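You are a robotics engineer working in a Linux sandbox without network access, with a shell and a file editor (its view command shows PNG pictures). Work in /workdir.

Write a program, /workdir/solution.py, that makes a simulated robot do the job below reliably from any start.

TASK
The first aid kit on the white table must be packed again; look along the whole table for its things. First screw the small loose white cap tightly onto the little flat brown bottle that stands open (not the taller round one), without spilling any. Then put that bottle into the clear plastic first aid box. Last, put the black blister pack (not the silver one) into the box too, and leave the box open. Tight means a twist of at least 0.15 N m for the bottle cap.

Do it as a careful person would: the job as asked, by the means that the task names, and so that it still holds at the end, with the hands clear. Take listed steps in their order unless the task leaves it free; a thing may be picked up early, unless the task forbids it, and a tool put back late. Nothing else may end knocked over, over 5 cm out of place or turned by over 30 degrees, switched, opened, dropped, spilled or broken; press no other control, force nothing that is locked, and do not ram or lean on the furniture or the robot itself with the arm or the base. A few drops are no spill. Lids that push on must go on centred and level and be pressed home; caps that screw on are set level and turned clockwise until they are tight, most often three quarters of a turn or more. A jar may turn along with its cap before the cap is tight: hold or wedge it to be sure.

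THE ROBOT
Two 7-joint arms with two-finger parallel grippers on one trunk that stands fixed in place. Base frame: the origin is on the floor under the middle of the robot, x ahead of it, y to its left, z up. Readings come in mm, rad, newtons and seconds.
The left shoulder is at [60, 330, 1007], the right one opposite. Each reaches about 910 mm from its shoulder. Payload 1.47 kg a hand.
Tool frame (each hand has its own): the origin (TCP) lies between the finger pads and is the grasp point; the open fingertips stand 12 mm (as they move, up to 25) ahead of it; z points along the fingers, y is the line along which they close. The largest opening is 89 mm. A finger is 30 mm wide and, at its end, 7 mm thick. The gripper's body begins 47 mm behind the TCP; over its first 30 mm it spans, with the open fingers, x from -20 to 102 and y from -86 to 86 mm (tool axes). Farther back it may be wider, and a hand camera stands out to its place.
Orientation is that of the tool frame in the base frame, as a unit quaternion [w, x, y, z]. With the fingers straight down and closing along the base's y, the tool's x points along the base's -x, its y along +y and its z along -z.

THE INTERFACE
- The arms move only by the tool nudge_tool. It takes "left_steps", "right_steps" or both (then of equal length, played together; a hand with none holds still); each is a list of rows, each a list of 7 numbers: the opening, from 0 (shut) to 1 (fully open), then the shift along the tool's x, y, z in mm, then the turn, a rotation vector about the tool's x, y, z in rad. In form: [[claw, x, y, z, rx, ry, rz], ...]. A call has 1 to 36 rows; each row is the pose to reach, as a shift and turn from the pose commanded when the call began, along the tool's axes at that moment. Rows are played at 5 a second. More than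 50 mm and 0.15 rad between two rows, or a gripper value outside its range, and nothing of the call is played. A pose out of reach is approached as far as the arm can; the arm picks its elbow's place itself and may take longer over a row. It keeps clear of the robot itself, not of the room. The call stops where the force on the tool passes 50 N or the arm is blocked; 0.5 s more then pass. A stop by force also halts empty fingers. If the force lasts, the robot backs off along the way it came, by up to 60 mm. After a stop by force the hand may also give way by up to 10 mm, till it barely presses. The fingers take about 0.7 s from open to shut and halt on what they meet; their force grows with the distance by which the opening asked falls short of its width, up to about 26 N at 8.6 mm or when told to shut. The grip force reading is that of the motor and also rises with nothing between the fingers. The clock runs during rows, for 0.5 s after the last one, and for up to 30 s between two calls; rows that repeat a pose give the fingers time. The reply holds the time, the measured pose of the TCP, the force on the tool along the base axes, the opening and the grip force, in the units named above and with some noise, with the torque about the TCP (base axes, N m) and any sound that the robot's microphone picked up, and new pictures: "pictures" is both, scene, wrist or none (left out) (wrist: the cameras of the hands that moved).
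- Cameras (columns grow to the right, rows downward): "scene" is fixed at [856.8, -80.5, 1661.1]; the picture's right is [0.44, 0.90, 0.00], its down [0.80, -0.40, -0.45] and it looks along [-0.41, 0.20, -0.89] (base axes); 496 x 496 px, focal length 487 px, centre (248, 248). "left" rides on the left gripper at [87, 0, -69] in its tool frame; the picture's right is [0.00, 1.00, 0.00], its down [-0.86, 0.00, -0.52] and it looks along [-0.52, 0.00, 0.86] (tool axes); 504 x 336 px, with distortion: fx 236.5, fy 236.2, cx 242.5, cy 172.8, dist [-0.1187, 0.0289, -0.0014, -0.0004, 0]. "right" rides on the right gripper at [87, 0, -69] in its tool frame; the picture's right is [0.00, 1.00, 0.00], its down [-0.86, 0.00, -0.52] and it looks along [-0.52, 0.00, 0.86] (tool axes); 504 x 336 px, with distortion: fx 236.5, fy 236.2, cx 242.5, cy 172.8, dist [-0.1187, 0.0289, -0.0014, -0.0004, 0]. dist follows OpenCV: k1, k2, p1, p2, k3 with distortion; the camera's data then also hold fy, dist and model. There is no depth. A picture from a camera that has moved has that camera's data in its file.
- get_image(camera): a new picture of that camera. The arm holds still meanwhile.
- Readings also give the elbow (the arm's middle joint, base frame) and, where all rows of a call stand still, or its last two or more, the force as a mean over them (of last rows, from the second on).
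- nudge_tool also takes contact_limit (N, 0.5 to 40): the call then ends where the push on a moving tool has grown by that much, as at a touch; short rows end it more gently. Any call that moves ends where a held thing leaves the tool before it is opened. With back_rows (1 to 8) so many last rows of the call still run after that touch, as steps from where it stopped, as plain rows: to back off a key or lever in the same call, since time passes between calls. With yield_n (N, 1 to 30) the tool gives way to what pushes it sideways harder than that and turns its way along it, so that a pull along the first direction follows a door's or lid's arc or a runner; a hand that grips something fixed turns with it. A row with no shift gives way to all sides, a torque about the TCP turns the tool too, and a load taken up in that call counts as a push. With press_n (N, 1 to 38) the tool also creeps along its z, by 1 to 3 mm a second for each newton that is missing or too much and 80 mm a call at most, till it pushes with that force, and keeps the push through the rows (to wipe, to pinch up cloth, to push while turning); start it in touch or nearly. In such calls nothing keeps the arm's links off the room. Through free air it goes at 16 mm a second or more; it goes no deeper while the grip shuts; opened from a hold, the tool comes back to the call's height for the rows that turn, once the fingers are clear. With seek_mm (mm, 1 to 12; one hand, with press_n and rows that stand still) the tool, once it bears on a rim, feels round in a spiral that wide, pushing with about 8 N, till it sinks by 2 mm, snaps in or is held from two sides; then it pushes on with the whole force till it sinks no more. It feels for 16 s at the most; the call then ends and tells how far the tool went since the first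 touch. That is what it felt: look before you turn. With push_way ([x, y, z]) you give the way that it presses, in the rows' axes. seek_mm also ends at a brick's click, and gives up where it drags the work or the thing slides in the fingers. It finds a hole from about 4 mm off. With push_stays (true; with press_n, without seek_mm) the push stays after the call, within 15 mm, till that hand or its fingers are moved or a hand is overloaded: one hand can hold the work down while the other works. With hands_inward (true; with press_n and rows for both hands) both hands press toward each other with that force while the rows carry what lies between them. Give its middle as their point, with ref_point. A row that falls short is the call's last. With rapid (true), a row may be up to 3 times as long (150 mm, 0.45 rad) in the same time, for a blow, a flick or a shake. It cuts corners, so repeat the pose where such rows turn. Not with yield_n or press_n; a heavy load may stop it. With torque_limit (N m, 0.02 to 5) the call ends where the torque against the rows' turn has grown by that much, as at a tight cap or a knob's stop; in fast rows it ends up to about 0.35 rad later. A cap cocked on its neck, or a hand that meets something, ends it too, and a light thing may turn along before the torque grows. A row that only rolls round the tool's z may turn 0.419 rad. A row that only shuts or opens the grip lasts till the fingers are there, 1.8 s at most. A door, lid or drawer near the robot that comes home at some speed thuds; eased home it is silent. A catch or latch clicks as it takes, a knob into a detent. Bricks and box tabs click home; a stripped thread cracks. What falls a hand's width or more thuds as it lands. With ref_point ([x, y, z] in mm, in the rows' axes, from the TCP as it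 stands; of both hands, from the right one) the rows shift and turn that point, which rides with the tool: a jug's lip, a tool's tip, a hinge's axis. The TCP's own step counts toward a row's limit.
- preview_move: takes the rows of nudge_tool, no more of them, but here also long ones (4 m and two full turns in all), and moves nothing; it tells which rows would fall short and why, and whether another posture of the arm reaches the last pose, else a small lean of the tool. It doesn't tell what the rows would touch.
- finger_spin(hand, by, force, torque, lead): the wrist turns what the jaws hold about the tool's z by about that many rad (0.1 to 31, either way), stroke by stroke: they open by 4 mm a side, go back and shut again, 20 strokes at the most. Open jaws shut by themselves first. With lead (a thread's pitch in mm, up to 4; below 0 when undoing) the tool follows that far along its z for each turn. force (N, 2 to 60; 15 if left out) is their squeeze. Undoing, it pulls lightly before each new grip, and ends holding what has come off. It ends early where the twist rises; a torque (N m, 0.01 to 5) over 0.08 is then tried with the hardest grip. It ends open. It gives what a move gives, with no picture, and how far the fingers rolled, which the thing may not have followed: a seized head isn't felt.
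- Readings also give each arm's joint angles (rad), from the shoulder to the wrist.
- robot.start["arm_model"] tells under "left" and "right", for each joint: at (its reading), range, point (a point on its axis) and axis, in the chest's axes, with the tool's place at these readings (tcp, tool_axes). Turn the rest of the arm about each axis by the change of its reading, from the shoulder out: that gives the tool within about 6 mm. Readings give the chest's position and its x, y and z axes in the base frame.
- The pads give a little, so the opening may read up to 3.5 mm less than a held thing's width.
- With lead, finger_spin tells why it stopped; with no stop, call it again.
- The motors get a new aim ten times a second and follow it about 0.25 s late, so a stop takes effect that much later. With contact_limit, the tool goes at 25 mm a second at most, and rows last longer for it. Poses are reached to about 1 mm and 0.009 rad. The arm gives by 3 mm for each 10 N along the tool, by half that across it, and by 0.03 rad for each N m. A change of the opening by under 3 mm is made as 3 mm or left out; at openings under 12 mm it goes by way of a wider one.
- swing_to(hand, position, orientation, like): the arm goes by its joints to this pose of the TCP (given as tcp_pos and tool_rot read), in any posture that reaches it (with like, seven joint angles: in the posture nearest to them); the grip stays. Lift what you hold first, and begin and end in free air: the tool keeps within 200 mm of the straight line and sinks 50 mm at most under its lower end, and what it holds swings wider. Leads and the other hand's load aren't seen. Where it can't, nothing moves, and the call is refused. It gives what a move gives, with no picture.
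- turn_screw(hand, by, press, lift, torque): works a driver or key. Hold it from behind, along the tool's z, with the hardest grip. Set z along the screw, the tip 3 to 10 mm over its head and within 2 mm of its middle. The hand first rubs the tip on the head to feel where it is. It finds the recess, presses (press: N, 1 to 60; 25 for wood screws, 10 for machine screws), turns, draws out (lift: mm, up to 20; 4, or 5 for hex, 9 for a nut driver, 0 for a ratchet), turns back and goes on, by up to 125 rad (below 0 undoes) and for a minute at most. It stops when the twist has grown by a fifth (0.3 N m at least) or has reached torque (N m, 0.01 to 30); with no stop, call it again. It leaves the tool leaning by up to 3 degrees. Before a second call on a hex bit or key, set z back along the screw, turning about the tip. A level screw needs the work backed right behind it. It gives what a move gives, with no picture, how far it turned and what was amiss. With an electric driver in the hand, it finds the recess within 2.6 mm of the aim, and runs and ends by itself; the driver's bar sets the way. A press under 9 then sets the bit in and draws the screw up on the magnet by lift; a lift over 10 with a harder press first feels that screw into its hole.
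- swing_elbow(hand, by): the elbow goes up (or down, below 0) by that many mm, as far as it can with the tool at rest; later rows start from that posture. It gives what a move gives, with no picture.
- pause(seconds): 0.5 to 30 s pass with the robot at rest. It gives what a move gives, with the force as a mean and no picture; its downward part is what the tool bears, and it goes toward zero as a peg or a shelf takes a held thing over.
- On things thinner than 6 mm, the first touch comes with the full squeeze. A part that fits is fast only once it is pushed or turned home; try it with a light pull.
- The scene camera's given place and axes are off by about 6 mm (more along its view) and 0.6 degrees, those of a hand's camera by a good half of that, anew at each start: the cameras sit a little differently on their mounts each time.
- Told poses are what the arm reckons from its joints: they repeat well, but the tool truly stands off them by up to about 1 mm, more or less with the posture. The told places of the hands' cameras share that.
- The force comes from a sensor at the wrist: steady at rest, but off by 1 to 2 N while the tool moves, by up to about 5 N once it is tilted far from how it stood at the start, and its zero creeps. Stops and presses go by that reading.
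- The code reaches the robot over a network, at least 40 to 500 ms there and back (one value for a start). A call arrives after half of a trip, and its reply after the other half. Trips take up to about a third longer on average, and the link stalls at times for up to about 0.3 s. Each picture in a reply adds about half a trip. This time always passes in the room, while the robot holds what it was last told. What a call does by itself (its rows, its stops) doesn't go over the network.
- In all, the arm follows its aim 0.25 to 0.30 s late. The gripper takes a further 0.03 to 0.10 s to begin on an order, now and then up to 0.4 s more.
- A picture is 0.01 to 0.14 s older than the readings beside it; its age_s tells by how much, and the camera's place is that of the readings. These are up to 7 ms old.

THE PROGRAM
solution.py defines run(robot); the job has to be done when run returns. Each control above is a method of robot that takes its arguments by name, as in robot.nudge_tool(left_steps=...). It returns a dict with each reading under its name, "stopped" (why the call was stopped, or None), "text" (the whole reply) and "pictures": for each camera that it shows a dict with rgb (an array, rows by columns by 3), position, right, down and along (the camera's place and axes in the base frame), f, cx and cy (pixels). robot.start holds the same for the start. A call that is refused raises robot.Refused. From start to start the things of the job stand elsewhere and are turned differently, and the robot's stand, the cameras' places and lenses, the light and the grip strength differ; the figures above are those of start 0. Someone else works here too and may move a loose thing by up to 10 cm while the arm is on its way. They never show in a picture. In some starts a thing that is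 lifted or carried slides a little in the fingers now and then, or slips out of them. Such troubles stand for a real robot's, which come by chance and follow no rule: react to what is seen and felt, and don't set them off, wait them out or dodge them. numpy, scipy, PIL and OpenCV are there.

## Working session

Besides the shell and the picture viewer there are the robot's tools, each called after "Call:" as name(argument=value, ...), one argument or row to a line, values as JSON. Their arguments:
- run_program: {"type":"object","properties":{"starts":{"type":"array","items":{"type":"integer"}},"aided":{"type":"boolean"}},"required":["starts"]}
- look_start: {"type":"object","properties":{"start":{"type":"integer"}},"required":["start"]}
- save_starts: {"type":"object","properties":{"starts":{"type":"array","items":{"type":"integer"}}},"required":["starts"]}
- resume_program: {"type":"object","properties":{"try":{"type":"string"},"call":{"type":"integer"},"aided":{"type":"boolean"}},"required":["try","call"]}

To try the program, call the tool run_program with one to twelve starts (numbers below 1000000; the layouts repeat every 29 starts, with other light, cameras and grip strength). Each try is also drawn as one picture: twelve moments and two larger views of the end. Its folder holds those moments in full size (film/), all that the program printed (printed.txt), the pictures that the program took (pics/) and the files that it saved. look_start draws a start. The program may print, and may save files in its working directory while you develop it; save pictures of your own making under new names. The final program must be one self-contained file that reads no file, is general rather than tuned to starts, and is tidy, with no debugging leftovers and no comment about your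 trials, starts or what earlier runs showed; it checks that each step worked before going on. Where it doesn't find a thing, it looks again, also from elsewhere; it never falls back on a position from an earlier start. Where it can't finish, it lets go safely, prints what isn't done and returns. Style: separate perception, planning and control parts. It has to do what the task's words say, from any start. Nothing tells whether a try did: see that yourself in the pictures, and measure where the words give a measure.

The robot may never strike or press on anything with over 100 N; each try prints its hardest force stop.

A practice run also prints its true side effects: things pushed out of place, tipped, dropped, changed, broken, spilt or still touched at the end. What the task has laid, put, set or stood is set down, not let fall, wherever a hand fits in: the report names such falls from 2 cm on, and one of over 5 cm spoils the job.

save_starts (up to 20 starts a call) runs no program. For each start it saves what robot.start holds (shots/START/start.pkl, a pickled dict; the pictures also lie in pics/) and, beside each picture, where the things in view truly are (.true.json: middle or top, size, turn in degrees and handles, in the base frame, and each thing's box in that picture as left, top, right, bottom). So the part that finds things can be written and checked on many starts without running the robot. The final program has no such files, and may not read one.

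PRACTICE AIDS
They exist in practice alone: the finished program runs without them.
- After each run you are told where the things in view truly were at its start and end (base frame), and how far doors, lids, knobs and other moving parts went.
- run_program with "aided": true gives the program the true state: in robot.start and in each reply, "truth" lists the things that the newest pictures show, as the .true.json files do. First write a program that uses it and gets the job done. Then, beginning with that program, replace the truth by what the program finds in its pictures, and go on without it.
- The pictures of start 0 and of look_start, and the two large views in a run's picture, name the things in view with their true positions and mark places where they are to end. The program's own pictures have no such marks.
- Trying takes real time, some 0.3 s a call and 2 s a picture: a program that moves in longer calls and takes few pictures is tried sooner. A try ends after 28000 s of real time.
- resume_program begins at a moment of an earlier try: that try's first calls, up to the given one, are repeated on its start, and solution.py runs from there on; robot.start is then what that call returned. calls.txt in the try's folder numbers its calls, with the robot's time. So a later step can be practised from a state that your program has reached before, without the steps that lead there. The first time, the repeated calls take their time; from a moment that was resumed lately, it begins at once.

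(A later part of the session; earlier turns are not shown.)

```bash
cd /workdir/dev; ls -la . src; cat build.sh; cat src/a_head.py
```

```text
.:
total 136
drwxr-xr-x 4 agent agent 4096 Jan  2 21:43 .
drwxr-xr-x 9 agent agent 4096 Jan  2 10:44 ..
-rwxr-xr-x 1 agent agent  392 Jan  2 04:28 build.sh
-rw-r--r-- 1 agent agent 1662 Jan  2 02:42 cam.py
-rw-r--r-- 1 agent agent  833 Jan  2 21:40 ds.py
-rw-r--r-- 1 agent agent 1067 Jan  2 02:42 e1.py
-rw-r--r-- 1 agent agent 1322 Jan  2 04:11 e10.py
-rw-r--r-- 1 agent agent  628 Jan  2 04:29 e11.py
-rw-r--r-- 1 agent agent  768 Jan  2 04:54 e12.py
-rw-r--r-- 1 agent agent 1356 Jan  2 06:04 e13.py
-rw-r--r-- 1 agent agent  928 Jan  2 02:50 e2.py
-rw-r--r-- 1 agent agent 1089 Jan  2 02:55 e3.py
-rw-r--r-- 1 agent agent 1511 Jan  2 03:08 e4.py
-rw-r--r-- 1 agent agent  784 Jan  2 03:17 e5.py
-rw-r--r-- 1 agent agent 1133 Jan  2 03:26 e6.py
-rw-r--r-- 1 agent agent  371 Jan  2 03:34 e7.py
-rw-r--r-- 1 agent agent 1132 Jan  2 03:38 e8.py
-rw-r--r-- 1 agent agent 1380 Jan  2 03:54 e9.py
-rw-r--r-- 1 agent agent 1332 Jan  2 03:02 kin.py
-rwxr-xr-x 1 agent agent  289 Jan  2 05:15 lg.sh
-rw-r--r-- 1 agent agent 4921 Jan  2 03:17 lib.py
-rwxr-xr-x 1 agent agent   78 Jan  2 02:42 mk.sh
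-rwxr-xr-x 1 agent agent   92 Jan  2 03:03 p.sh
-rwxr-xr-x 1 agent agent  262 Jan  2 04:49 pc.sh
-rw-r--r-- 1 agent agent 2342 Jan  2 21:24 plancheck.py
-rw-r--r-- 1 agent agent 2322 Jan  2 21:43 sfm.py
-rw-r--r-- 1 agent agent  772 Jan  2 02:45 sheet.py
drwxr-xr-x 2 agent agent 4096 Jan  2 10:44 src
drwxr-xr-x 2 agent agent 4096 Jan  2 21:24 src_v1
-rw-r--r-- 1 agent agent 1099 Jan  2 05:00 t.py
-rwxr-xr-x 1 agent agent  249 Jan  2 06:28 x.sh
-rw-r--r-- 1 agent agent 1309 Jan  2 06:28 x1.py
-rw-r--r-- 1 agent agent 2707 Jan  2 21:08 x2.py

src:
total 80
drwxr-xr-x 2 agent agent  4096 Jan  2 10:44 .
drwxr-xr-x 4 agent agent  4096 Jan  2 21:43 ..
-rw-r--r-- 1 agent agent  4660 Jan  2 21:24 a_head.py
-rw-r--r-- 1 agent agent 30879 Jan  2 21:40 c_planning.py
-rw-r--r-- 1 agent agent  7684 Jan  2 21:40 d_control.py
-rw-r--r-- 1 agent agent 14944 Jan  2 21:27 e_task.py
-rw-r--r-- 1 agent agent  1823 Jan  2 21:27 y_truth.py
-rw-r--r-- 1 agent agent  2061 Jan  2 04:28 z_dev.py
#!/bin/bash
# build.sh truth|dev|final
cd /workdir/dev/src
case $1 in
truth) cat a_head.py y_truth.py c_planning.py d_control.py e_task.py z_dev.py;;
dev) cat a_head.py b_perception.py c_planning.py d_control.py e_task.py z_dev.py;;
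final) cat a_head.py b_perception.py c_planning.py d_control.py e_task.py;;
esac > ${2:-/workdir/solution.py}
python3 -m py_compile ${2:-/workdir/solution.py}
"""Pack the first aid kit: cap the flat brown bottle, then put it and the black blister pack into the box.

Parts: geometry, perception (pictures to places), planning (places to poses), control (poses to robot calls)
and the job, which strings them together and checks every step. Units: mm, rad, N; base frame.
"""
from dataclasses import dataclass, field, replace
from itertools import islice, product, takewhile
from typing import NamedTuple

import cv2
import numpy as np
from scipy import ndimage, optimize
from scipy.spatial import cKDTree
from scipy.spatial.transform import Rotation

rad = np.radians

# The workplace.
TABLE_Z = 730.0
CLEAR_Z = TABLE_Z + 125          # fingertips at this height pass over the box and the bottle
SWING_Z = TABLE_Z + 250          # joint-space swings begin and end at this height
FREE_Y = 505.0                   # a wall stands beside the table's left end; the room is free up to here

# The things of the job.
BOTTLE_HALF = (26.0, 14.0)
BOTTLE_SHOULDER = 68.0
BOTTLE_HEIGHT = 87.0
NECK_RADIUS = 8.5
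CAP_RADIUS = 11.5
CAP_HEIGHT = 14.0
CAP_SEAT_DEPTH = 8.0             # how far the cap sinks over the neck before its thread bears
THREAD_PITCH = 3.0
PACK_HALF = (32.0, 29.5)
PACK_HEIGHT = 4.0
LID_HALF = (85.0, 124.0)         # the box stands in its upturned black lid
LID_HEIGHT = 11.0
FLOOR_HALF = (69.0, 109.0)
FLOOR_HEIGHT = 5.5
MOUTH_HALF = (75.0, 114.0)
RIM_HALF = (81.0, 120.0)
RIM_HEIGHT = 77.0

FULL_OPENING = 88.8
FINGER_HALF = 15.0
UP = np.array([0.0, 0.0, 1.0])


# ======================================================================================================
# Geometry
# ======================================================================================================

def wrap(angle, period=2 * np.pi):
    return (angle + period / 2) % period - period / 2


def heading(yaw):
    return np.array([np.cos(yaw), np.sin(yaw)])


def turned(points, yaw):
    """Plane points turned about the origin."""
    c, s = np.cos(yaw), np.sin(yaw)
    return np.asarray(points, float) @ np.array([[c, s], [-s, c]])


def at_height(points, z):
    """Plane points as space points."""
    points = np.asarray(points, float)
    return np.concatenate([points, np.full(points.shape[:-1] + (1,), float(z))], axis=-1)


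def distance(a, b):
    return float(np.linalg.norm(np.subtract(a, b)))


def ring(radius, count=24):
    return radius * heading(np.arange(count) * 2 * np.pi / count).T


def outline(half, step=8.0):
    """Points round a rectangle with these half sides."""
    corners = np.array([(1, 1), (-1, 1), (-1, -1), (1, -1), (1, 1)]) * half
    return np.vstack([np.linspace(a, b, int(distance(a, b) / step) + 1, endpoint=False)
                      for a, b in zip(corners, corners[1:])])


class Place(NamedTuple):
    """Where a thing stands: its middle, the heading of its first axis and the height of its foot."""
    xy: np.ndarray
    yaw: float = 0.0
    z: float = TABLE_Z

    def points(self, local, height=0.0):
        return at_height(self.xy + turned(local, self.yaw), self.z + height)

    def local(self, xy):
        return turned(np.asarray(xy)[..., :2] - self.xy, -self.yaw)


class Pose(NamedTuple):
    """A tool pose. yaw is the heading of the camera's side; tilt leans the fingers from straight down that way."""
    position: np.ndarray
    yaw: float
    tilt: float = 0.0

    @property
    def axes(self):
        c, s, cy, sy = np.cos(self.tilt), np.sin(self.tilt), np.cos(self.yaw), np.sin(self.yaw)
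        return np.array([[cy * c, sy, cy * s], [sy * c, -cy, sy * s], [s, 0.0, -c]])

    def point(self, local):
        return self.position + np.asarray(local, float) @ self.axes.T

    def shifted(self, shift):
        return self._replace(position=self.position + shift)

    def raised(self, height):
        return self.shifted(height * UP)

    def with_point_at(self, local, point):
        """The same attitude, moved so that a point of the tool lies at a given place."""
        return self.shifted(point - self.point(local))

    def towards(self, other, step, turn):
        """Evenly spaced poses on the straight way to another pose, the last being that pose."""
        angle = np.hypot(other.yaw - self.yaw, other.tilt - self.tilt)
        count = int(max(1, np.ceil(distance(self.position, other.position) / step), np.ceil(angle / turn)))
        return [Pose(*(a + (b - a) * k / count for a, b in zip(self, other))) for k in range(1, count + 1)]


def fingertip(opening):
    """How far the fingertips stand ahead of the TCP: they swing forward on their links as they close."""
    return np.sqrt(55.0 ** 2 - (opening / 2 - 8.9) ** 2) - 30.0
```

```bash
cd /workdir/dev; cat src/c_planning.py
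```

```text
# ======================================================================================================
# Planning
# ======================================================================================================

def hand_blocks(opening):
    """The gripper as blocks in the tool frame, mirrored in y: lower corners and upper corners."""
    gap, tip = opening / 2, fingertip(opening)
    knuckle_back, knuckle_out = 61.5 + 0.23 * opening, 55.5 - 0.13 * opening
    links = [[-11, gap, tip - knuckle_back - 12, 11, gap + 16 + (knuckle_out - 16) * (part + 0.15),
              tip - 40 - (knuckle_back - 40) * part] for part in np.arange(6) / 6]
    blocks = np.array(links + [
        [-16, gap, tip - 12, 16, gap + 9, tip],                     # fingertip
        [-16, gap, -45, 16, gap + 16, tip - 7],                     # finger
        [-29, 0, -100, 29, 54, -45],                                # body
        [-40, 0, -160, 40, 54, -100],
        [-48, 0, -280, 48, 52, -160],                               # wrist
        [-58, 0, -121, 0, 19, -81],                                 # block on the back
        [30, 0, -130, 90, 12, -90],                                 # camera and its bracket
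        [76, 0, -100, 114, 20, -66]], float)
    return blocks[:, :3], blocks[:, 3:]


def hand_corners(opening):
    low, high = hand_blocks(opening)
    return np.array([(x, side * b[1], z) for a, b in zip(low, high)
                     for x, side, z in product((a[0], b[0]), (-1, 1), (a[2], b[2]))])


def hand_gaps(pose, opening, cloud, most=30.0):
    """Each obstacle point's distance from the gripper, capped at `most`."""
    local = (cloud - pose.position) @ pose.axes
    local[:, 1] = np.abs(local[:, 1])
    gaps = np.full(len(cloud), float(most))
    for low, high in zip(*hand_blocks(opening)):
        outside = np.maximum(np.maximum(low - local, local - high), 0)
        gaps = np.minimum(gaps, np.sqrt(np.einsum("ij,ij->i", outside, outside)))
    return gaps


def clearance(pose, opening, cloud, most=30.0):
    near = np.linalg.norm(cloud - pose.point((20, 0, -100)), axis=1) < 190 + most
    return float(hand_gaps(pose, opening, cloud[near], most).min(initial=most))


def column(place, local, top, bottom=0.0):
    return np.vstack([place.points(local, h) for h in np.linspace(bottom, top, int((top - bottom) / 14) + 2)])


def solid(kind, place):
    """A thing's surface as obstacle points."""
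    if kind == "bottle":
        return np.vstack([column(place, outline(BOTTLE_HALF), BOTTLE_SHOULDER),
                          column(place, ring(CAP_RADIUS, 10), BOTTLE_HEIGHT + 4, BOTTLE_SHOULDER)])
    if kind == "cap":
        return column(place, ring(CAP_RADIUS, 10), CAP_HEIGHT)
    if kind == "pack":
        return place.points(outline(PACK_HALF), PACK_HEIGHT)
    walls = [place.points(outline(half), height) for half, height in
             zip(np.linspace(FLOOR_HALF, MOUTH_HALF, 5), np.linspace(FLOOR_HEIGHT, RIM_HEIGHT, 5))]
    return np.vstack(walls + [column(place, outline(RIM_HALF), RIM_HEIGHT, RIM_HEIGHT - 8),
                              place.points(outline(LID_HALF), LID_HEIGHT)])


@dataclass
class World:
    """What is known of the table."""
    places: dict = field(default_factory=dict)
    seen_at: list = field(default_factory=list)                                # spots known to be table
    clutter: np.ndarray = field(default_factory=lambda: np.zeros((0, 2)))      # spots where other things lie
    contents: np.ndarray = field(default_factory=lambda: np.zeros((0, 2)))     # taken spots of the box's floor
    edge: Place = None                                                         # the table's front edge, facing inward

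    def note(self, kind, place):
        self.places[kind] = place
        self.seen_at += list(place.points(outline(LID_HALF, 300))[:, :2]) if kind == "box" else [place.xy]

    def obstacles(self, *ignored):
        clouds = [solid(kind, place) for kind, place in self.places.items() if kind not in ignored]
        return np.vstack(clouds + [column(Place(np.zeros(2)), self.contents, FLOOR_HEIGHT + 40, FLOOR_HEIGHT + 12)])

    def clutter_cloud(self):
        return column(Place(np.zeros(2)), self.clutter, 42.0, 14.0)

    def footprints(self, *ignored):
        """A search tree over everything that takes up room on the table."""
        return cKDTree(np.vstack([self.obstacles(*ignored)[:, :2], self.clutter]))

    def beyond(self, xy):
        """How far a spot lies outside the part of the table that is known to be there, from the things on it."""
        return float(np.max(np.r_[0, np.min(self.seen_at, axis=0) - xy, xy - np.max(self.seen_at, axis=0)]))

    def in_box(self, xy):
        return bool(np.all(np.abs(self.places["box"].local(xy)) < MOUTH_HALF))

    def side_limit(self):
        """How far left the arm may go: the wall is some way beyond anything that lies on the table."""
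        return max(FREE_Y, max(xy[1] for xy in self.seen_at) + 80) if self.seen_at else FREE_Y


class Arm:
    """An arm's kinematics, and the postures that the robot's own controller will pass through."""
    LINK_RADII = np.array([0, 0, 75, 100, 70, 70, 55])

    def __init__(self, start, side):
        model, chest, frame = start["arm_model"][side], start["chest position"], np.array(start["chest axes"])
        self.side, self.sign = side, (1 if side == "left" else -1)
        self.zero, self.limits = np.array(model["at"]), np.array(model["range"])
        self.pivots = np.array(model["point"]) @ frame + chest
        self.spins = np.array(model["axis"]) @ frame
        self.spins /= np.linalg.norm(self.spins, axis=1, keepdims=True)
        self.tcp, self.tool = np.array(model["tcp"]) @ frame + chest, (np.array(model["tool_axes"]) @ frame).T
        self.base = self.pivots[0, :2]

    def azimuth(self, xy):
        return float(np.arctan2(*(xy[:2] - self.base)[::-1]))

    def forward(self, joints):
        """The TCP, the tool's axes, and each joint's pivot and axis."""
        rotation, shift, pivots, spins = np.eye(3), np.zeros(3), [], []
        for pivot, spin, angle in zip(self.pivots, self.spins, joints - self.zero):
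            pivots.append(rotation @ pivot + shift)
            spins.append(rotation @ spin)
            rotation = rotation @ cv2.Rodrigues(spin * angle)[0]
            shift = pivots[-1] - rotation @ pivot
        return rotation @ self.tcp + shift, rotation @ self.tool, np.array(pivots), np.array(spins)

    def solve(self, joints, pose, free=(0, 1, 2, 3, 4, 5, 6), rounds=6):
        """The least joint motion that brings the tool to a pose; None if it does not get there."""
        joints, free = np.array(joints, float), list(free)
        for _ in range(rounds):
            tcp, axes, pivots, spins = self.forward(joints)
            error = np.r_[pose.position - tcp, 300 * cv2.Rodrigues(pose.axes @ axes.T)[0].ravel()]
            if np.linalg.norm(error) < 1.0:
                return joints
            jacobian = np.r_[np.cross(spins, tcp - pivots).T, 300 * spins.T][:, free]
            change = jacobian.T @ np.linalg.solve(jacobian @ jacobian.T + 30 * np.eye(6), error)
            joints[free] += change * min(1.0, 0.3 / np.abs(change).max())
        return None

    def posture(self, pose):
        """The plain elbow-up posture for a pose."""
        azimuth = self.azimuth(pose.position)
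        seed = [-self.sign * azimuth, 0.3, 0, 1.8, 0, 1.0, self.sign * (pose.yaw - azimuth)]
        return self.solve(seed, pose, free=(0, 1, 3, 4, 5, 6), rounds=40)

    def at_ease(self, joints, side_limit):
        """Away from the joints' stops, from a straight elbow or wrist (where the elbow swings out) and the wall."""
        if joints is None or np.any(joints < self.limits[:, 0] + 0.12) or np.any(joints > self.limits[:, 1] - 0.12):
            return False
        reach_left = (self.forward(joints)[2][:, 1] + self.LINK_RADII).max()
        return joints[3] > 0.66 and joints[5] > 0.27 and reach_left < side_limit

    def follow(self, joints, route, side_limit):
        """The posture after going through a route's poses in straight lines; None if it is awkward anywhere."""
        for start, end in zip(route, route[1:]):
            for pose in start.towards(end, 40, 0.2):
                joints = self.solve(joints, pose)
                if not self.at_ease(joints, side_limit):
                    return None
        return joints

    def entry(self, pose):
        """The pose high up and well within reach from which the hand comes down to a pose."""
        out = pose.position[:2] - self.base
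        xy = self.base + out * np.clip(np.linalg.norm(out), 440, 580) / np.linalg.norm(out)
        return pose._replace(position=np.array([xy[0], min(xy[1], FREE_Y - 200), SWING_Z]))

    def can_do(self, route, side_limit, opening=FULL_OPENING):
        """Whether the arm can swing to a route's entry and then follow the route."""
        route = [self.entry(route[0])] + route
        corners = hand_corners(opening)
        if any(pose.point(corners)[:, 1].max() > side_limit for pose in route):
            return False
        joints = self.posture(route[0])
        return self.at_ease(joints, side_limit) and self.follow(joints, route, side_limit) is not None


class Grip(NamedTuple):
    """A way of taking a thing from above."""
    kind: str
    opening: float          # on the way down
    width: float            # on the thing
    closing: tuple          # openings to ask for, one after another, until the grip is firm
    tip_height: float       # of the fingers' lowest corner over the thing's foot
    top: float              # of the thing
    tilts: tuple            # degrees, the best first
    turns: tuple            # of the hand against the thing, in degrees
    ahead: float = 0.0      # of the thing's middle from the fingers' middle

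    def pose(self, place, yaw, tilt):
        """Leaning pads take the thing near their lower corner."""
        back = 8.0 * np.sign(tilt)
        height = self.tip_height + (FINGER_HALF - back) * np.sin(tilt)
        return Pose(np.zeros(3), yaw, tilt).with_point_at(
            (-back, 0, fingertip(self.width)), at_height(place.xy - self.ahead * heading(yaw), place.z + height))


ANY_TURN = tuple(range(0, 360, 15))
# A thing may slide in the fingers, so each is taken deep between the pads wherever there is room for that.
FACE_GRIP = Grip("bottle", 54, 2 * BOTTLE_HALF[1], (24, 19), 34, BOTTLE_HEIGHT + 4, (0, 12, 22, 30), (0, 180))
SIDE_GRIP = FACE_GRIP._replace(opening=76, width=2 * BOTTLE_HALF[0], closing=(47, 42), turns=(90, 270))
BODY_GRIPS = (FACE_GRIP, FACE_GRIP._replace(tip_height=44), SIDE_GRIP, SIDE_GRIP._replace(tip_height=44))
CAP_GRIP = Grip("cap", 48, 2 * CAP_RADIUS, (0,), 2, CAP_HEIGHT, (0, 12, 22), ANY_TURN)
# The pack is too flat for that as it lies. It is slid part way over the table's edge, where the fingers reach below it.
DRAG_GRIP = Grip("pack", 24, 24, (), PACK_HEIGHT, PACK_HEIGHT, (0, 12, 22), ANY_TURN)
PACK_INSET = 7.5            # of the overhanging pack's middle from the edge
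PACK_GRIP = Grip("pack", FULL_OPENING, sum(PACK_HALF), (60, 55, 50), -17, PACK_HEIGHT, (0,), (0,),
                 ahead=PACK_INSET + FINGER_HALF + 2.5)

PERIOD = {"bottle": np.pi, "pack": np.pi / 2, "box": np.pi, "cap": 1e-6}     # turns after which a thing looks alike
LOW_LIFT = 5.0
SLIDE_ROOM = 24.0           # left under a carried thing where it passes over something


def over(pose, opening, height=CLEAR_Z):
    """The pose straight above, with the hand's lowest point at a given height."""
    return pose.raised(height - pose.point(hand_corners(opening))[:, 2].min())


def along(poses, step=15.0):
    return [pose for start, end in zip(poses, poses[1:]) for pose in start.towards(end, step, step / 80)]


class Plan(NamedTuple):
    """How a hand takes a thing and where it goes with it."""
    side: str
    grip: Grip
    place: Place            # of the thing
    grasp: Pose
    lift: float = 0.0
    onward: tuple = ()      # poses after the lift; at the last one the thing stands at its goal
    goal: Place = None

    def approach(self):
        """The poses from which the hand looks on its way in: well clear, and just short of the thing."""
        return [over(self.grasp, self.grip.opening),
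                over(self.grasp, self.grip.opening, self.place.z + self.grip.top + 9)]

    def route(self):
        route = [self.approach()[0], self.grasp, self.grasp.raised(self.lift), *self.onward]
        return route + [over(route[-1], self.grip.opening)] if self.goal else route

    def refuge(self):
        """A pose from which the thing can be set down again on bare table."""
        return self.grasp.raised(self.lift)

    def adjusted(self, place):
        """The same plan for a slightly different place of the thing; None if that differs too much."""
        turn = wrap(place.yaw - self.place.yaw, PERIOD[self.grip.kind])
        if distance(place.xy, self.place.xy) > 12 or abs(turn) > rad(12):
            return None
        xy = place.xy + turned(self.grasp.position[:2] - self.place.xy, turn)
        grasp = Pose(np.r_[xy, self.grasp.position[2]], self.grasp.yaw + turn, self.grasp.tilt)
        return self._replace(place=self.place._replace(xy=place.xy, yaw=self.place.yaw + turn), grasp=grasp)


class HoldPlan(Plan):
    """The left hand's hold on the bottle: from the side and leaning, to leave the neck free for the right hand."""

    @classmethod
    def at(cls, place):
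        position = at_height(place.xy + 25 * heading(place.yaw), place.z + 51)
        return cls("left", FACE_GRIP._replace(closing=(0,)), place, Pose(position, place.yaw, rad(-45)))

    def approach(self):
        return [self.grasp.shifted(-back * self.grasp.axes[:, 2]) for back in (110, 50)]


class EdgePlan(Plan):
    """The grasp on the pack's overhanging end; the fingers keep their distance from the table's edge."""

    def refuge(self):
        return self.onward[0]

    def adjusted(self, place):
        inward, aside = Place(self.place.xy, self.grasp.yaw).local(place.xy)
        if not overhangs(inward + PACK_INSET, place.yaw - self.grasp.yaw) or abs(aside) > 12:
            return None
        shift = turned((0, aside), self.grasp.yaw)
        return self._replace(place=self.place._replace(xy=self.place.xy + shift), grasp=self.grasp.shifted(np.r_[shift, 0]))


def overhangs(inset, turn):
    """Whether the pack lies far enough over the table's edge, and square enough, to be taken."""
    return inset < PACK_INSET + 4.5 and abs(wrap(turn, PERIOD["pack"])) < rad(8)


class Berth(NamedTuple):
    """A place for the pack in the box, with the hand's pose there and the room round both."""
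    goal: Place
    release: Pose
    room: float = 0.0

    def gaps(self, cloud):
        """Each obstacle point's distance from the opened hand or from the pack's way down."""
        beside = np.maximum(np.abs(self.goal.local(cloud)) - max(PACK_HALF), 0)
        return np.minimum(hand_gaps(self.release, PACK_GRIP.width + 10, cloud), np.linalg.norm(beside, axis=1))
< truncated lines 298-325 >
...ses."""
        kind = plan.grip.kind
        others = np.vstack([self.world.obstacles(kind), self.world.clutter_cloud()])
        tree, load = cKDTree(others), (solid(kind, plan.place) - plan.grasp.position) @ plan.grasp.axes
        return (min(clearance(pose, plan.grip.width, others), tree.query(pose.point(load))[0].min()) for pose in poses)

    def _doable(self, plan):
        way = along([plan.grasp.raised(plan.lift), *plan.onward[:-1]]) if plan.goal else []
        return all(room > 4 for room in self._rooms(plan, way)) and self._arm_can(plan.side, plan.route(), plan.grip.opening)

    def _best(self, rated, most=150):
        """The cheapest of (cost, plan) pairs that can be carried out."""
        return next((plan for _, plan in sorted(rated, key=lambda pair: pair[0])[:most] if self._doable(plan)), None)

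    def _within_reach(self, side, pose):
        return distance(pose.point((0, 0, -300))[:2], self.arms[side].base) < 745

    def _grasps(self, grip, sides, place=None, also=np.zeros((0, 3))):
        """(cost, plan) for each way of taking a thing that touches nothing else."""
        place, rated = place or self.world.places[grip.kind], []
        obstacles, clutter = np.vstack([self.world.obstacles(grip.kind), also]), self.world.clutter_cloud()
        for side, (rank, tilt), turn in product(sides, enumerate(grip.tilts), grip.turns):
            azimuth = self.arms[side].azimuth(place.xy)
            twist = wrap(place.yaw + rad(turn) - azimuth)
            grasp = grip.pose(place, azimuth + twist, rad(tilt))
            room = clearance(grasp, grip.opening, obstacles)
            if room > 5 and self._within_reach(side, grasp):
                cost = (8 * rank + 3 * abs(twist) + distance(place.xy, self.arms[side].base) / 20
                        - min(room, 20) - 3 * clearance(grasp, grip.opening, clutter, 10))
                rated.append((cost, Plan(side, grip, place, grasp)))
        return rated

    def _free_spots(self, near, room, kind):
        """Spots of bare table with this much room round them, the nearest first."""
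        spots = np.array(list(product(np.arange(-300, 301, 15), repeat=2))) + near
        spots = spots[self.world.footprints(kind).query(spots)[0] > room]
        return sorted((spot for spot in spots if self.world.beyond(spot) < 45),
                      key=lambda spot: distance(spot, near) + self.world.beyond(spot))

    def _low_ways(self, kind, goal):
        """Ways over bare table to a goal, as their corners: from roomy ones to narrow ones."""
        start, taken = self.world.places[kind].xy, self.world.footprints(kind)

        def free(a, b, room):
            spots = np.linspace(a, b, 40)
            leaving = taken.query(start)[0] - 2 + np.linalg.norm(spots - start, axis=1) / 4
            return np.all(taken.query(spots)[0] >= np.minimum(np.minimum(room, leaving), taken.query(goal)[0] - 2))

        for room in (55, 80, 40):
            if free(start, goal, room):
                yield []
            else:
                corners = [spot for spot in self._free_spots((start + goal) / 2, room, kind)
                           if free(start, spot, room) and free(spot, goal, room)]
                if corners:
                    yield [min(corners, key=lambda spot: distance(start, spot) + distance(spot, goal))]

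    def _releases(self, grasps, goal, least_room=3):
        """(cost, plan, pose) for each pose in which a grasp sets its thing down, as it stood, at a goal."""
        obstacles = self.world.obstacles(grasps[0][1].grip.kind) if grasps else None
        for cost, plan in grasps:
            grip, period = plan.grip, PERIOD[plan.grip.kind]
            least = wrap(goal.yaw - plan.place.yaw, period)
            for turn in (least, least - np.copysign(period, least)):
                release = grip.pose(goal, plan.grasp.yaw + turn, plan.grasp.tilt)
                room = clearance(release, grip.width + 10, obstacles) if self._within_reach(plan.side, release) else 0
                if room > least_room:
                    yield cost + 4 * abs(turn) - min(room, 15), plan._replace(goal=goal), release

    def _low_carry(self, grasps, goal, lift):
        """Move a thing just over the table, turning it on the way or at the goal."""
        for corners in self._low_ways(grasps[0][1].grip.kind, goal.xy) if grasps else ():
            rated = []
            for (cost, plan, release), late in product(self._releases(grasps, goal), (False, True)):
                yaw = plan.grasp.yaw if late else (plan.grasp.yaw + release.yaw) / 2
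                way = [plan.grip.pose(goal._replace(xy=xy), yaw, release.tilt) for xy in corners + late * [goal.xy]] + [release]
                onward = (*(pose.raised(lift) for pose in way), release)
                rated.append((cost + late, plan._replace(lift=lift, onward=onward)))
            plan = self._best(rated)
            if plan:
                return plan
        return None

    def _high_carry(self, plan, low, release, height):
        """Stay low for as long as the table is bare, then rise by a height, go across and come down."""
        way = along([low, release.raised(low.position[2] - release.position[2])])
        roomy = list(takewhile(lambda pair: pair[1] > 29, zip(way, self._rooms(plan, way))))
        foot = roomy[-1][0] if roomy else low
        top = foot.raised(height)
        return plan._replace(onward=(low, foot, top, release.raised(top.position[2] - release.position[2]), release))

    def _over_the_rim(self, grasps, goal, least_room=3):
        return self._best([(cost, self._high_carry(plan._replace(lift=LOW_LIFT), plan.grasp.raised(LOW_LIFT), release,
                                                   RIM_HEIGHT + SLIDE_ROOM - LOW_LIFT))
                           for cost, plan, release in self._releases(grasps, goal, least_room)])

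    def shift(self, grips, goal):
        """Move a thing across the table: just over it where the way is free, else over what lies between."""
        return (first(self._low_carry(self._grasps(grip, self.arms), goal, LOW_LIFT) for grip in grips)
                or first(self._over_the_rim(self._grasps(grip, self.arms), goal) for grip in grips))

    def nearer_spot(self, kind, side):
        """A roomy spot where a thing is within easy reach of a hand."""
        base, place = self.arms[side].base, self.world.places[kind]
        spots = self._free_spots(base + (place.xy - base) * min(1, 560 / distance(place.xy, base)), 90, kind)
        return first(Place(spot, place.yaw) for spot in spots if distance(spot, place.xy) > 30)

    # ---- for the capping ----

    def is_station(self, place):
        """Whether both hands can work on the bottle at this place."""
        hold = HoldPlan.at(place)
        others = np.vstack([self.world.obstacles("bottle"), self.world.clutter_cloud()])
        strokes = [cap_pose(place.xy, BOTTLE_HEIGHT + 40)] + [cap_pose(place.xy, 76, yaw) for yaw in STROKE]
        return (abs(place.yaw - HOLD_YAW) < rad(8) and clearance(hold.grasp, hold.grip.opening, others) > 10
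                and self._arm_can("left", hold.route()) and self._arm_can("right", strokes))

    def station(self):
        """A place for the bottle where it can be held and capped, with room to pick up the cap."""
        between_hands = (self.arms["left"].base + self.arms["right"].base) / 2 + (510, -20)
        cap = self.world.places.get("cap")
        for spot in self._free_spots(between_hands, 60, "bottle")[:200]:
            clear_of_cap = not cap or min(distance(spot + k * heading(HOLD_YAW), cap.xy) for k in (0, 70, 140)) > 105
            if clear_of_cap and self.is_station(Place(spot, HOLD_YAW)):
                return Place(spot, HOLD_YAW)
        return None

    def fetch_cap(self, hold):
        """The right hand takes the cap, upright, and brings it over the held bottle."""
        holder = hold.grasp.point(np.vstack([hand_corners(hold.grip.width), at_height(ring(45), -70)]))
        lift = BOTTLE_HEIGHT + 35
        above = cap_pose(hold.place.xy, lift)
        return self._best([(cost + 6 * abs(plan.grasp.yaw - above.yaw), plan._replace(lift=lift, onward=(above,)))
                           for cost, plan in self._grasps(CAP_GRIP._replace(tilts=(0,)), ["right"], also=holder)])

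    # ---- for the box ----

    def _in_box(self, *ignored):
        obstacles = self.world.obstacles(*ignored)
        return obstacles[np.all(np.abs(self.world.places["box"].local(obstacles)) < LID_HALF, axis=1)]

    def _floor_places(self, half, turns, obstacles):
        """(room, place) for each place on the box's floor where a thing fits, square with the walls."""
        box, taken = self.world.places["box"], cKDTree(obstacles[:, :2])
        footprint = np.array(list(product(*(np.linspace(-h, h, 9) for h in half))))
        spots = box.points(list(product(*(np.arange(-h + 20, h - 19, 3) for h in FLOOR_HALF))))[:, :2]
        places = [Place(xy, wrap(box.yaw, np.pi) + rad(turn), box.z + FLOOR_HEIGHT) for xy in spots for turn in turns]
        rooms = [taken.query(place.points(footprint)[:, :2])[0].min() for place in places]
        return [(room, place) for room, place in zip(rooms, places) if room > 3]

    def _berths(self):
        """The pack's berths, the roomiest first. The fingertips come to stand on the box's floor."""
        obstacles, berths = self._in_box("pack"), []
        for _, goal in self._floor_places((max(PACK_HALF),) * 2, (0, 90, -90), obstacles):
            for tilt in (0, 10):
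                berth = Berth(goal, PACK_GRIP._replace(tip_height=0).pose(goal, goal.yaw, rad(tilt)))
                if distance(berth.release.point((0, 0, -300))[:2], self.arms["left"].base) < 715:
                    berths.append(berth._replace(room=berth.gaps(obstacles).min() - tilt / 10))
                    break
        return sorted((berth for berth in berths if berth.room > 1), key=lambda berth: -berth.room)

    def stow_bottle(self):
        """The left hand stands the bottle in the box, where it leaves room for the pack."""
        places = self._floor_places(BOTTLE_HALF, (0, 90), self._in_box("bottle"))
        if not places:
            return None
        rooms, goals = map(list, zip(*places))
        clouds = np.array([solid("bottle", goal) for goal in goals])
        spared = np.zeros(len(goals))
        for berth in self._berths()[:200]:
            unsure = np.flatnonzero((spared < min(berth.room, 12))
                                    & (np.linalg.norm(clouds.mean(axis=1)[:, :2] - berth.goal.xy, axis=1) > 55))
            gaps = berth.gaps(clouds[unsure].reshape(-1, 3)).reshape(len(unsure), clouds.shape[1]).min(axis=1)
            spared[unsure] = np.maximum(spared[unsure], np.minimum(gaps, berth.room))
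        grasps = [self._grasps(grip, ["left"]) for grip in BODY_GRIPS]
        inside = self.world.in_box(self.world.places["bottle"].xy)
        order = np.argsort(-np.minimum(spared, rooms) - spared / 10)
        for least in (7, 5, 3):
            for options in grasps:
                fitting = (goals[k] for k in order if min(spared[k], rooms[k]) > least
                           and first(self._releases(options, goals[k], least)))
                plan = first(self._low_carry(options, goal, LOW_LIFT) if inside else self._over_the_rim(options, goal, least)
                             for goal in islice(fitting, 6))
                if plan:
                    return plan
        return None

    # ---- for the pack ----

    def _edge_spots(self, inset=PACK_INSET):
        """Places along the table's edge, the nearest to the pack first."""
        edge = self.world.edge
        aside = edge.local(self.world.places["pack"].xy)[1]
        for shift in sorted(range(-450, 101, 15), key=abs):
            place = Place(edge.points((inset, aside + shift))[:2], edge.yaw)
            if place.xy[1] < self.world.side_limit() - 105:
                yield place

    def edge_touch(self):
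        """Poses in which the left hand's fingers, hanging in front of the table, go to meet its edge."""
        things = np.vstack([self.world.obstacles(), self.world.clutter_cloud()])
        for spot in self._edge_spots():
            grasp = PACK_GRIP._replace(width=DRAG_GRIP.width).pose(spot, spot.yaw, 0.0)
            way = [grasp.shifted(np.r_[inward * heading(spot.yaw), 0]) for inward in (-12, 14)]
            if (clearance(way[1], DRAG_GRIP.width, things) > 10
                    and self._arm_can("left", [over(way[0], DRAG_GRIP.width), *way], DRAG_GRIP.width)):
                return way
        return None

    def _edge_grasp(self, spot):
        grasp = PACK_GRIP.pose(spot, spot.yaw, 0.0)
        lift = LOW_LIFT - PACK_GRIP.tip_height
        inboard = grasp.shifted(np.r_[55 * heading(spot.yaw), lift])
        plan = EdgePlan("left", PACK_GRIP, spot, grasp, lift, (inboard,))
        roomy = min(self._rooms(plan, [grasp, inboard])) > 8
        return plan if roomy and self._arm_can("left", plan.route()) else None

    def drag_pack(self):
        """Slide the pack under the fingertips to a place at the table's edge where the left hand can take it."""
        start = self.world.places["pack"]
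        turn = wrap(self.world.edge.yaw - start.yaw, PERIOD["pack"])
        for spot in islice(filter(self._edge_grasp, self._edge_spots()), 4):
            if abs(spot.local(start.xy)[1]) > 60:        # a long way along the edge ends well inside it
                spot = spot._replace(xy=spot.points((35, 0))[:2])
            # The fingertips press on the half that stays over the table.
            press = start._replace(xy=start.xy + 8 * heading(spot.yaw - turn))
            goal = Place(spot.points((8, 0))[:2], start.yaw + turn)
            grasps = [(cost, plan._replace(place=press)) for cost, plan in self._grasps(DRAG_GRIP, ["left"], press)]
            plan = self._low_carry(grasps, goal, 0.0)
            if plan and abs(plan.onward[-1].yaw - plan.grasp.yaw - turn) < 0.01:
                return plan._replace(place=start, goal=spot)
        return None

    def pack_overhangs(self):
        """The grasp on the pack, if it lies ready for that."""
        pack, edge = self.world.places["pack"], self.world.edge
        inset, aside = edge.local(pack.xy)
        if not overhangs(inset, pack.yaw - edge.yaw):
            return None
        return self._edge_grasp(Place(edge.points((PACK_INSET, aside))[:2], edge.yaw))

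    def stow_pack(self):
        """The left hand takes the overhanging pack, carries it over the rim and the bottle, and lays it in the box."""
        plan = self.pack_overhangs()
        if plan is None:
            return None
        height = FLOOR_HEIGHT + FACE_GRIP.top + 12 - LOW_LIFT
        return self._best([(-berth.room, self._high_carry(plan._replace(goal=berth.goal), plan.refuge(), berth.release, height))
                           for berth in self._berths()[:40]])
```

```bash
cd /workdir/dev; cat src/d_control.py
```

```text
# ======================================================================================================
# Control
# ======================================================================================================

class Setback(Exception):
    """A step did not work, and is to be tried again from a fresh look."""


class Link:
    """The robot's controls, with the newest readings."""

    def __init__(self, robot):
        self.robot, self.readings = robot, dict(robot.start)

    def call(self, control, **arguments):
        try:
            reply = getattr(self.robot, control)(**arguments)
        except self.robot.Refused as refusal:
            raise Setback(f"{control} was refused: {refusal}") from refusal
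        self.readings.update(reply)
        return reply


class Hand:
    """Moves and feels with one hand."""
    MOST_ROWS = 36

    def __init__(self, link, arm):
        self.link, self.arm, self.side = link, arm, arm.side
        self.opening = FULL_OPENING                 # as asked for
        self.yaw = np.pi                            # tells which whole turn the wrist is in
        self.way_out = []                           # poses that lead back to free air

    def _read(self, name):
        return np.array(self.link.readings[f"{self.side}_{name}"])

    @property
    def axes(self):
        return Rotation.from_quat(np.roll(self._read("tool_rot"), -1)).as_matrix()

    @property
    def pose(self):
        axes = self.axes
        yaw = self.yaw + wrap(np.arctan2(axes[0, 1], -axes[1, 1]) - self.yaw)
        return Pose(self._read("tcp_pos"), yaw, np.arctan2(axes[2, 0], -axes[2, 2]))

    @property
    def width(self):
        return float(self._read("gripper_width"))

    @property
    def twist(self):
        """The torque against a clockwise turn about the vertical."""
        return float(self._read("torque")[2])

    def holds(self, width, squeeze=6.0):
        return abs(self.width - width) < 5 and self._read("gripper_force") > squeeze

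    def _play(self, poses, **options):
        """Go through poses as rows; tells why the robot stopped early, if it did."""
        for first in range(0, len(poses), self.MOST_ROWS):
            here, axes, part = self.pose, self.axes, poses[first:first + self.MOST_ROWS]
            rows = [[self.opening / FULL_OPENING, *(pose.position - here.position) @ axes,
                     *Rotation.from_matrix(axes.T @ pose.axes).as_rotvec()] for pose in part]
            reply = self.link.call("nudge_tool", pictures="none", **options,
                                   **{f"{self.side}_steps": np.array(rows).tolist()})
            self.yaw = (here.yaw + part[-1].yaw) / 2
            if reply["stopped"]:
                return reply["stopped"]
        return None

    def try_move(self, target, step=45.0, turn=0.13, **options):
        poses = self.pose.towards(target, step, turn) + [target]
        while len(poses) > 20 and abs(poses[-1].yaw - self.pose.yaw) > 2.4:      # a row turns by under half a turn
            stop, poses = self._play(poses[:16], **options), poses[16:]
            if stop:
                return stop
        return self._play(poses, **options)

    def move(self, target, **options):
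        stop = self.try_move(target, **options)
        if stop or distance(self.pose.position, target.position) > 8:
            raise Setback(f"the {self.side} hand did not get through: {stop or 'out of reach'}")

    def feel_down(self, depth, force=3.0):
        """Sink slowly until the hand or what it holds touches; tells whether it did."""
        return self.try_move(self.pose.raised(-depth), step=1.0, contact_limit=force) is not None

    def set_fingers(self, opening, pose=None):
        self.opening = float(np.clip(opening, 0, FULL_OPENING))
        pose = pose or self.pose
        return self._play([pose] * 4)

    def seek(self, radius):
        """Press lightly and feel round until what is held sinks into place."""
        self._play([self.pose] * 3, press_n=6, seek_mm=radius)

    def swing(self, pose):
        joints = self.arm.posture(pose)
        if joints is None:
            raise Setback(f"the {self.side} arm has no posture for a pose")
        orientation = np.roll(Rotation.from_matrix(pose.axes).as_quat(), 1)
        reply = self.link.call("swing_to", hand=self.side, position=pose.position.tolist(),
                               orientation=orientation.tolist(), like=joints.tolist())
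        self.yaw = pose.yaw
        if reply["stopped"]:
            raise Setback(f"the {self.side} arm's swing was stopped: {reply['stopped']}")

    def withdraw(self):
        """Go back up to free air."""
        if self.pose.position[2] < SWING_Z - 30:
            if not self.way_out and over(self.pose, self.width).position[2] > self.pose.position[2] + 5:
                self.way_out = [over(self.pose, self.width)]
            while self.way_out:
                self.move(self.way_out.pop(0))
            self.move(self.arm.entry(self.pose))
        self.way_out = []

    def travel(self, pose, opening=None):
        """Go to a pose by way of free air, arriving in the plain posture."""
        self.withdraw()
        self.swing(self.arm.entry(pose))
        self.opening = self.opening if opening is None else opening
        self.move(pose)

    def park(self):
        rest = Pose(np.array([430.0, self.arm.base[1] - 10 * self.arm.sign, SWING_Z + 40]), 0.0, 0.0)
        if distance(self.pose.position, rest.position) > 10:
            self.withdraw()
            self.swing(rest)

    def grasp(self, pose, grip):
        """Go down round a thing and close on it; tells whether it is held."""
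        self.move(pose, step=3, contact_limit=3)
        self.set_fingers(grip.width + 8, pose)
        for opening in grip.closing:
            self.set_fingers(opening, pose)
            if self.holds(grip.width, 12):
                break
        return self.holds(grip.width)

    def carry(self, pose, grip, step):
        """Move with a thing in the fingers; tells whether it is still there."""
        for _ in range(3):
            stop = self.try_move(pose, step=step, turn=step / 170)
            if not self.holds(grip.width):
                self.set_fingers(self.opening)
                if not self.holds(grip.width):
                    return False
            elif stop:
                break
            if not stop:
                return True
        raise Setback(f"the {self.side} hand did not get through with its load")

    def drag(self, way):
        """Press lightly on what lies under the fingertips and slide it along a way."""
        if not self.feel_down(16, force=2.5):
            raise Setback("the fingertips found nothing to press on")
        start = self.pose
        way = [start] + [pose.raised(start.position[2] - pose.position[2]) for pose in way]
        stop = self._play([pose for a, b in zip(way, way[1:]) for pose in a.towards(b, 6, 0.04)] + way[-1:] * 2, press_n=4)
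        if stop:
            raise Setback(f"the sliding was stopped: {stop}")

    def set_down(self, release):
        """Lower what is held until it bears, and let go. It may hang lower in the fingers than it was taken."""
        high = self.pose.position[2] - release.position[2] > SLIDE_ROOM + 6
        if not (high and self.try_move(release.raised(SLIDE_ROOM), step=5, contact_limit=4)):
            self.try_move(release.raised(-6), step=1.5, contact_limit=3)
        if abs(self.pose.position[2] - release.position[2] - SLIDE_ROOM / 2) > SLIDE_ROOM / 2 + 5:
            raise Setback("what is held does not bear where it should")
        self.set_fingers(self.width + 10, self.pose.raised(0.5))
```

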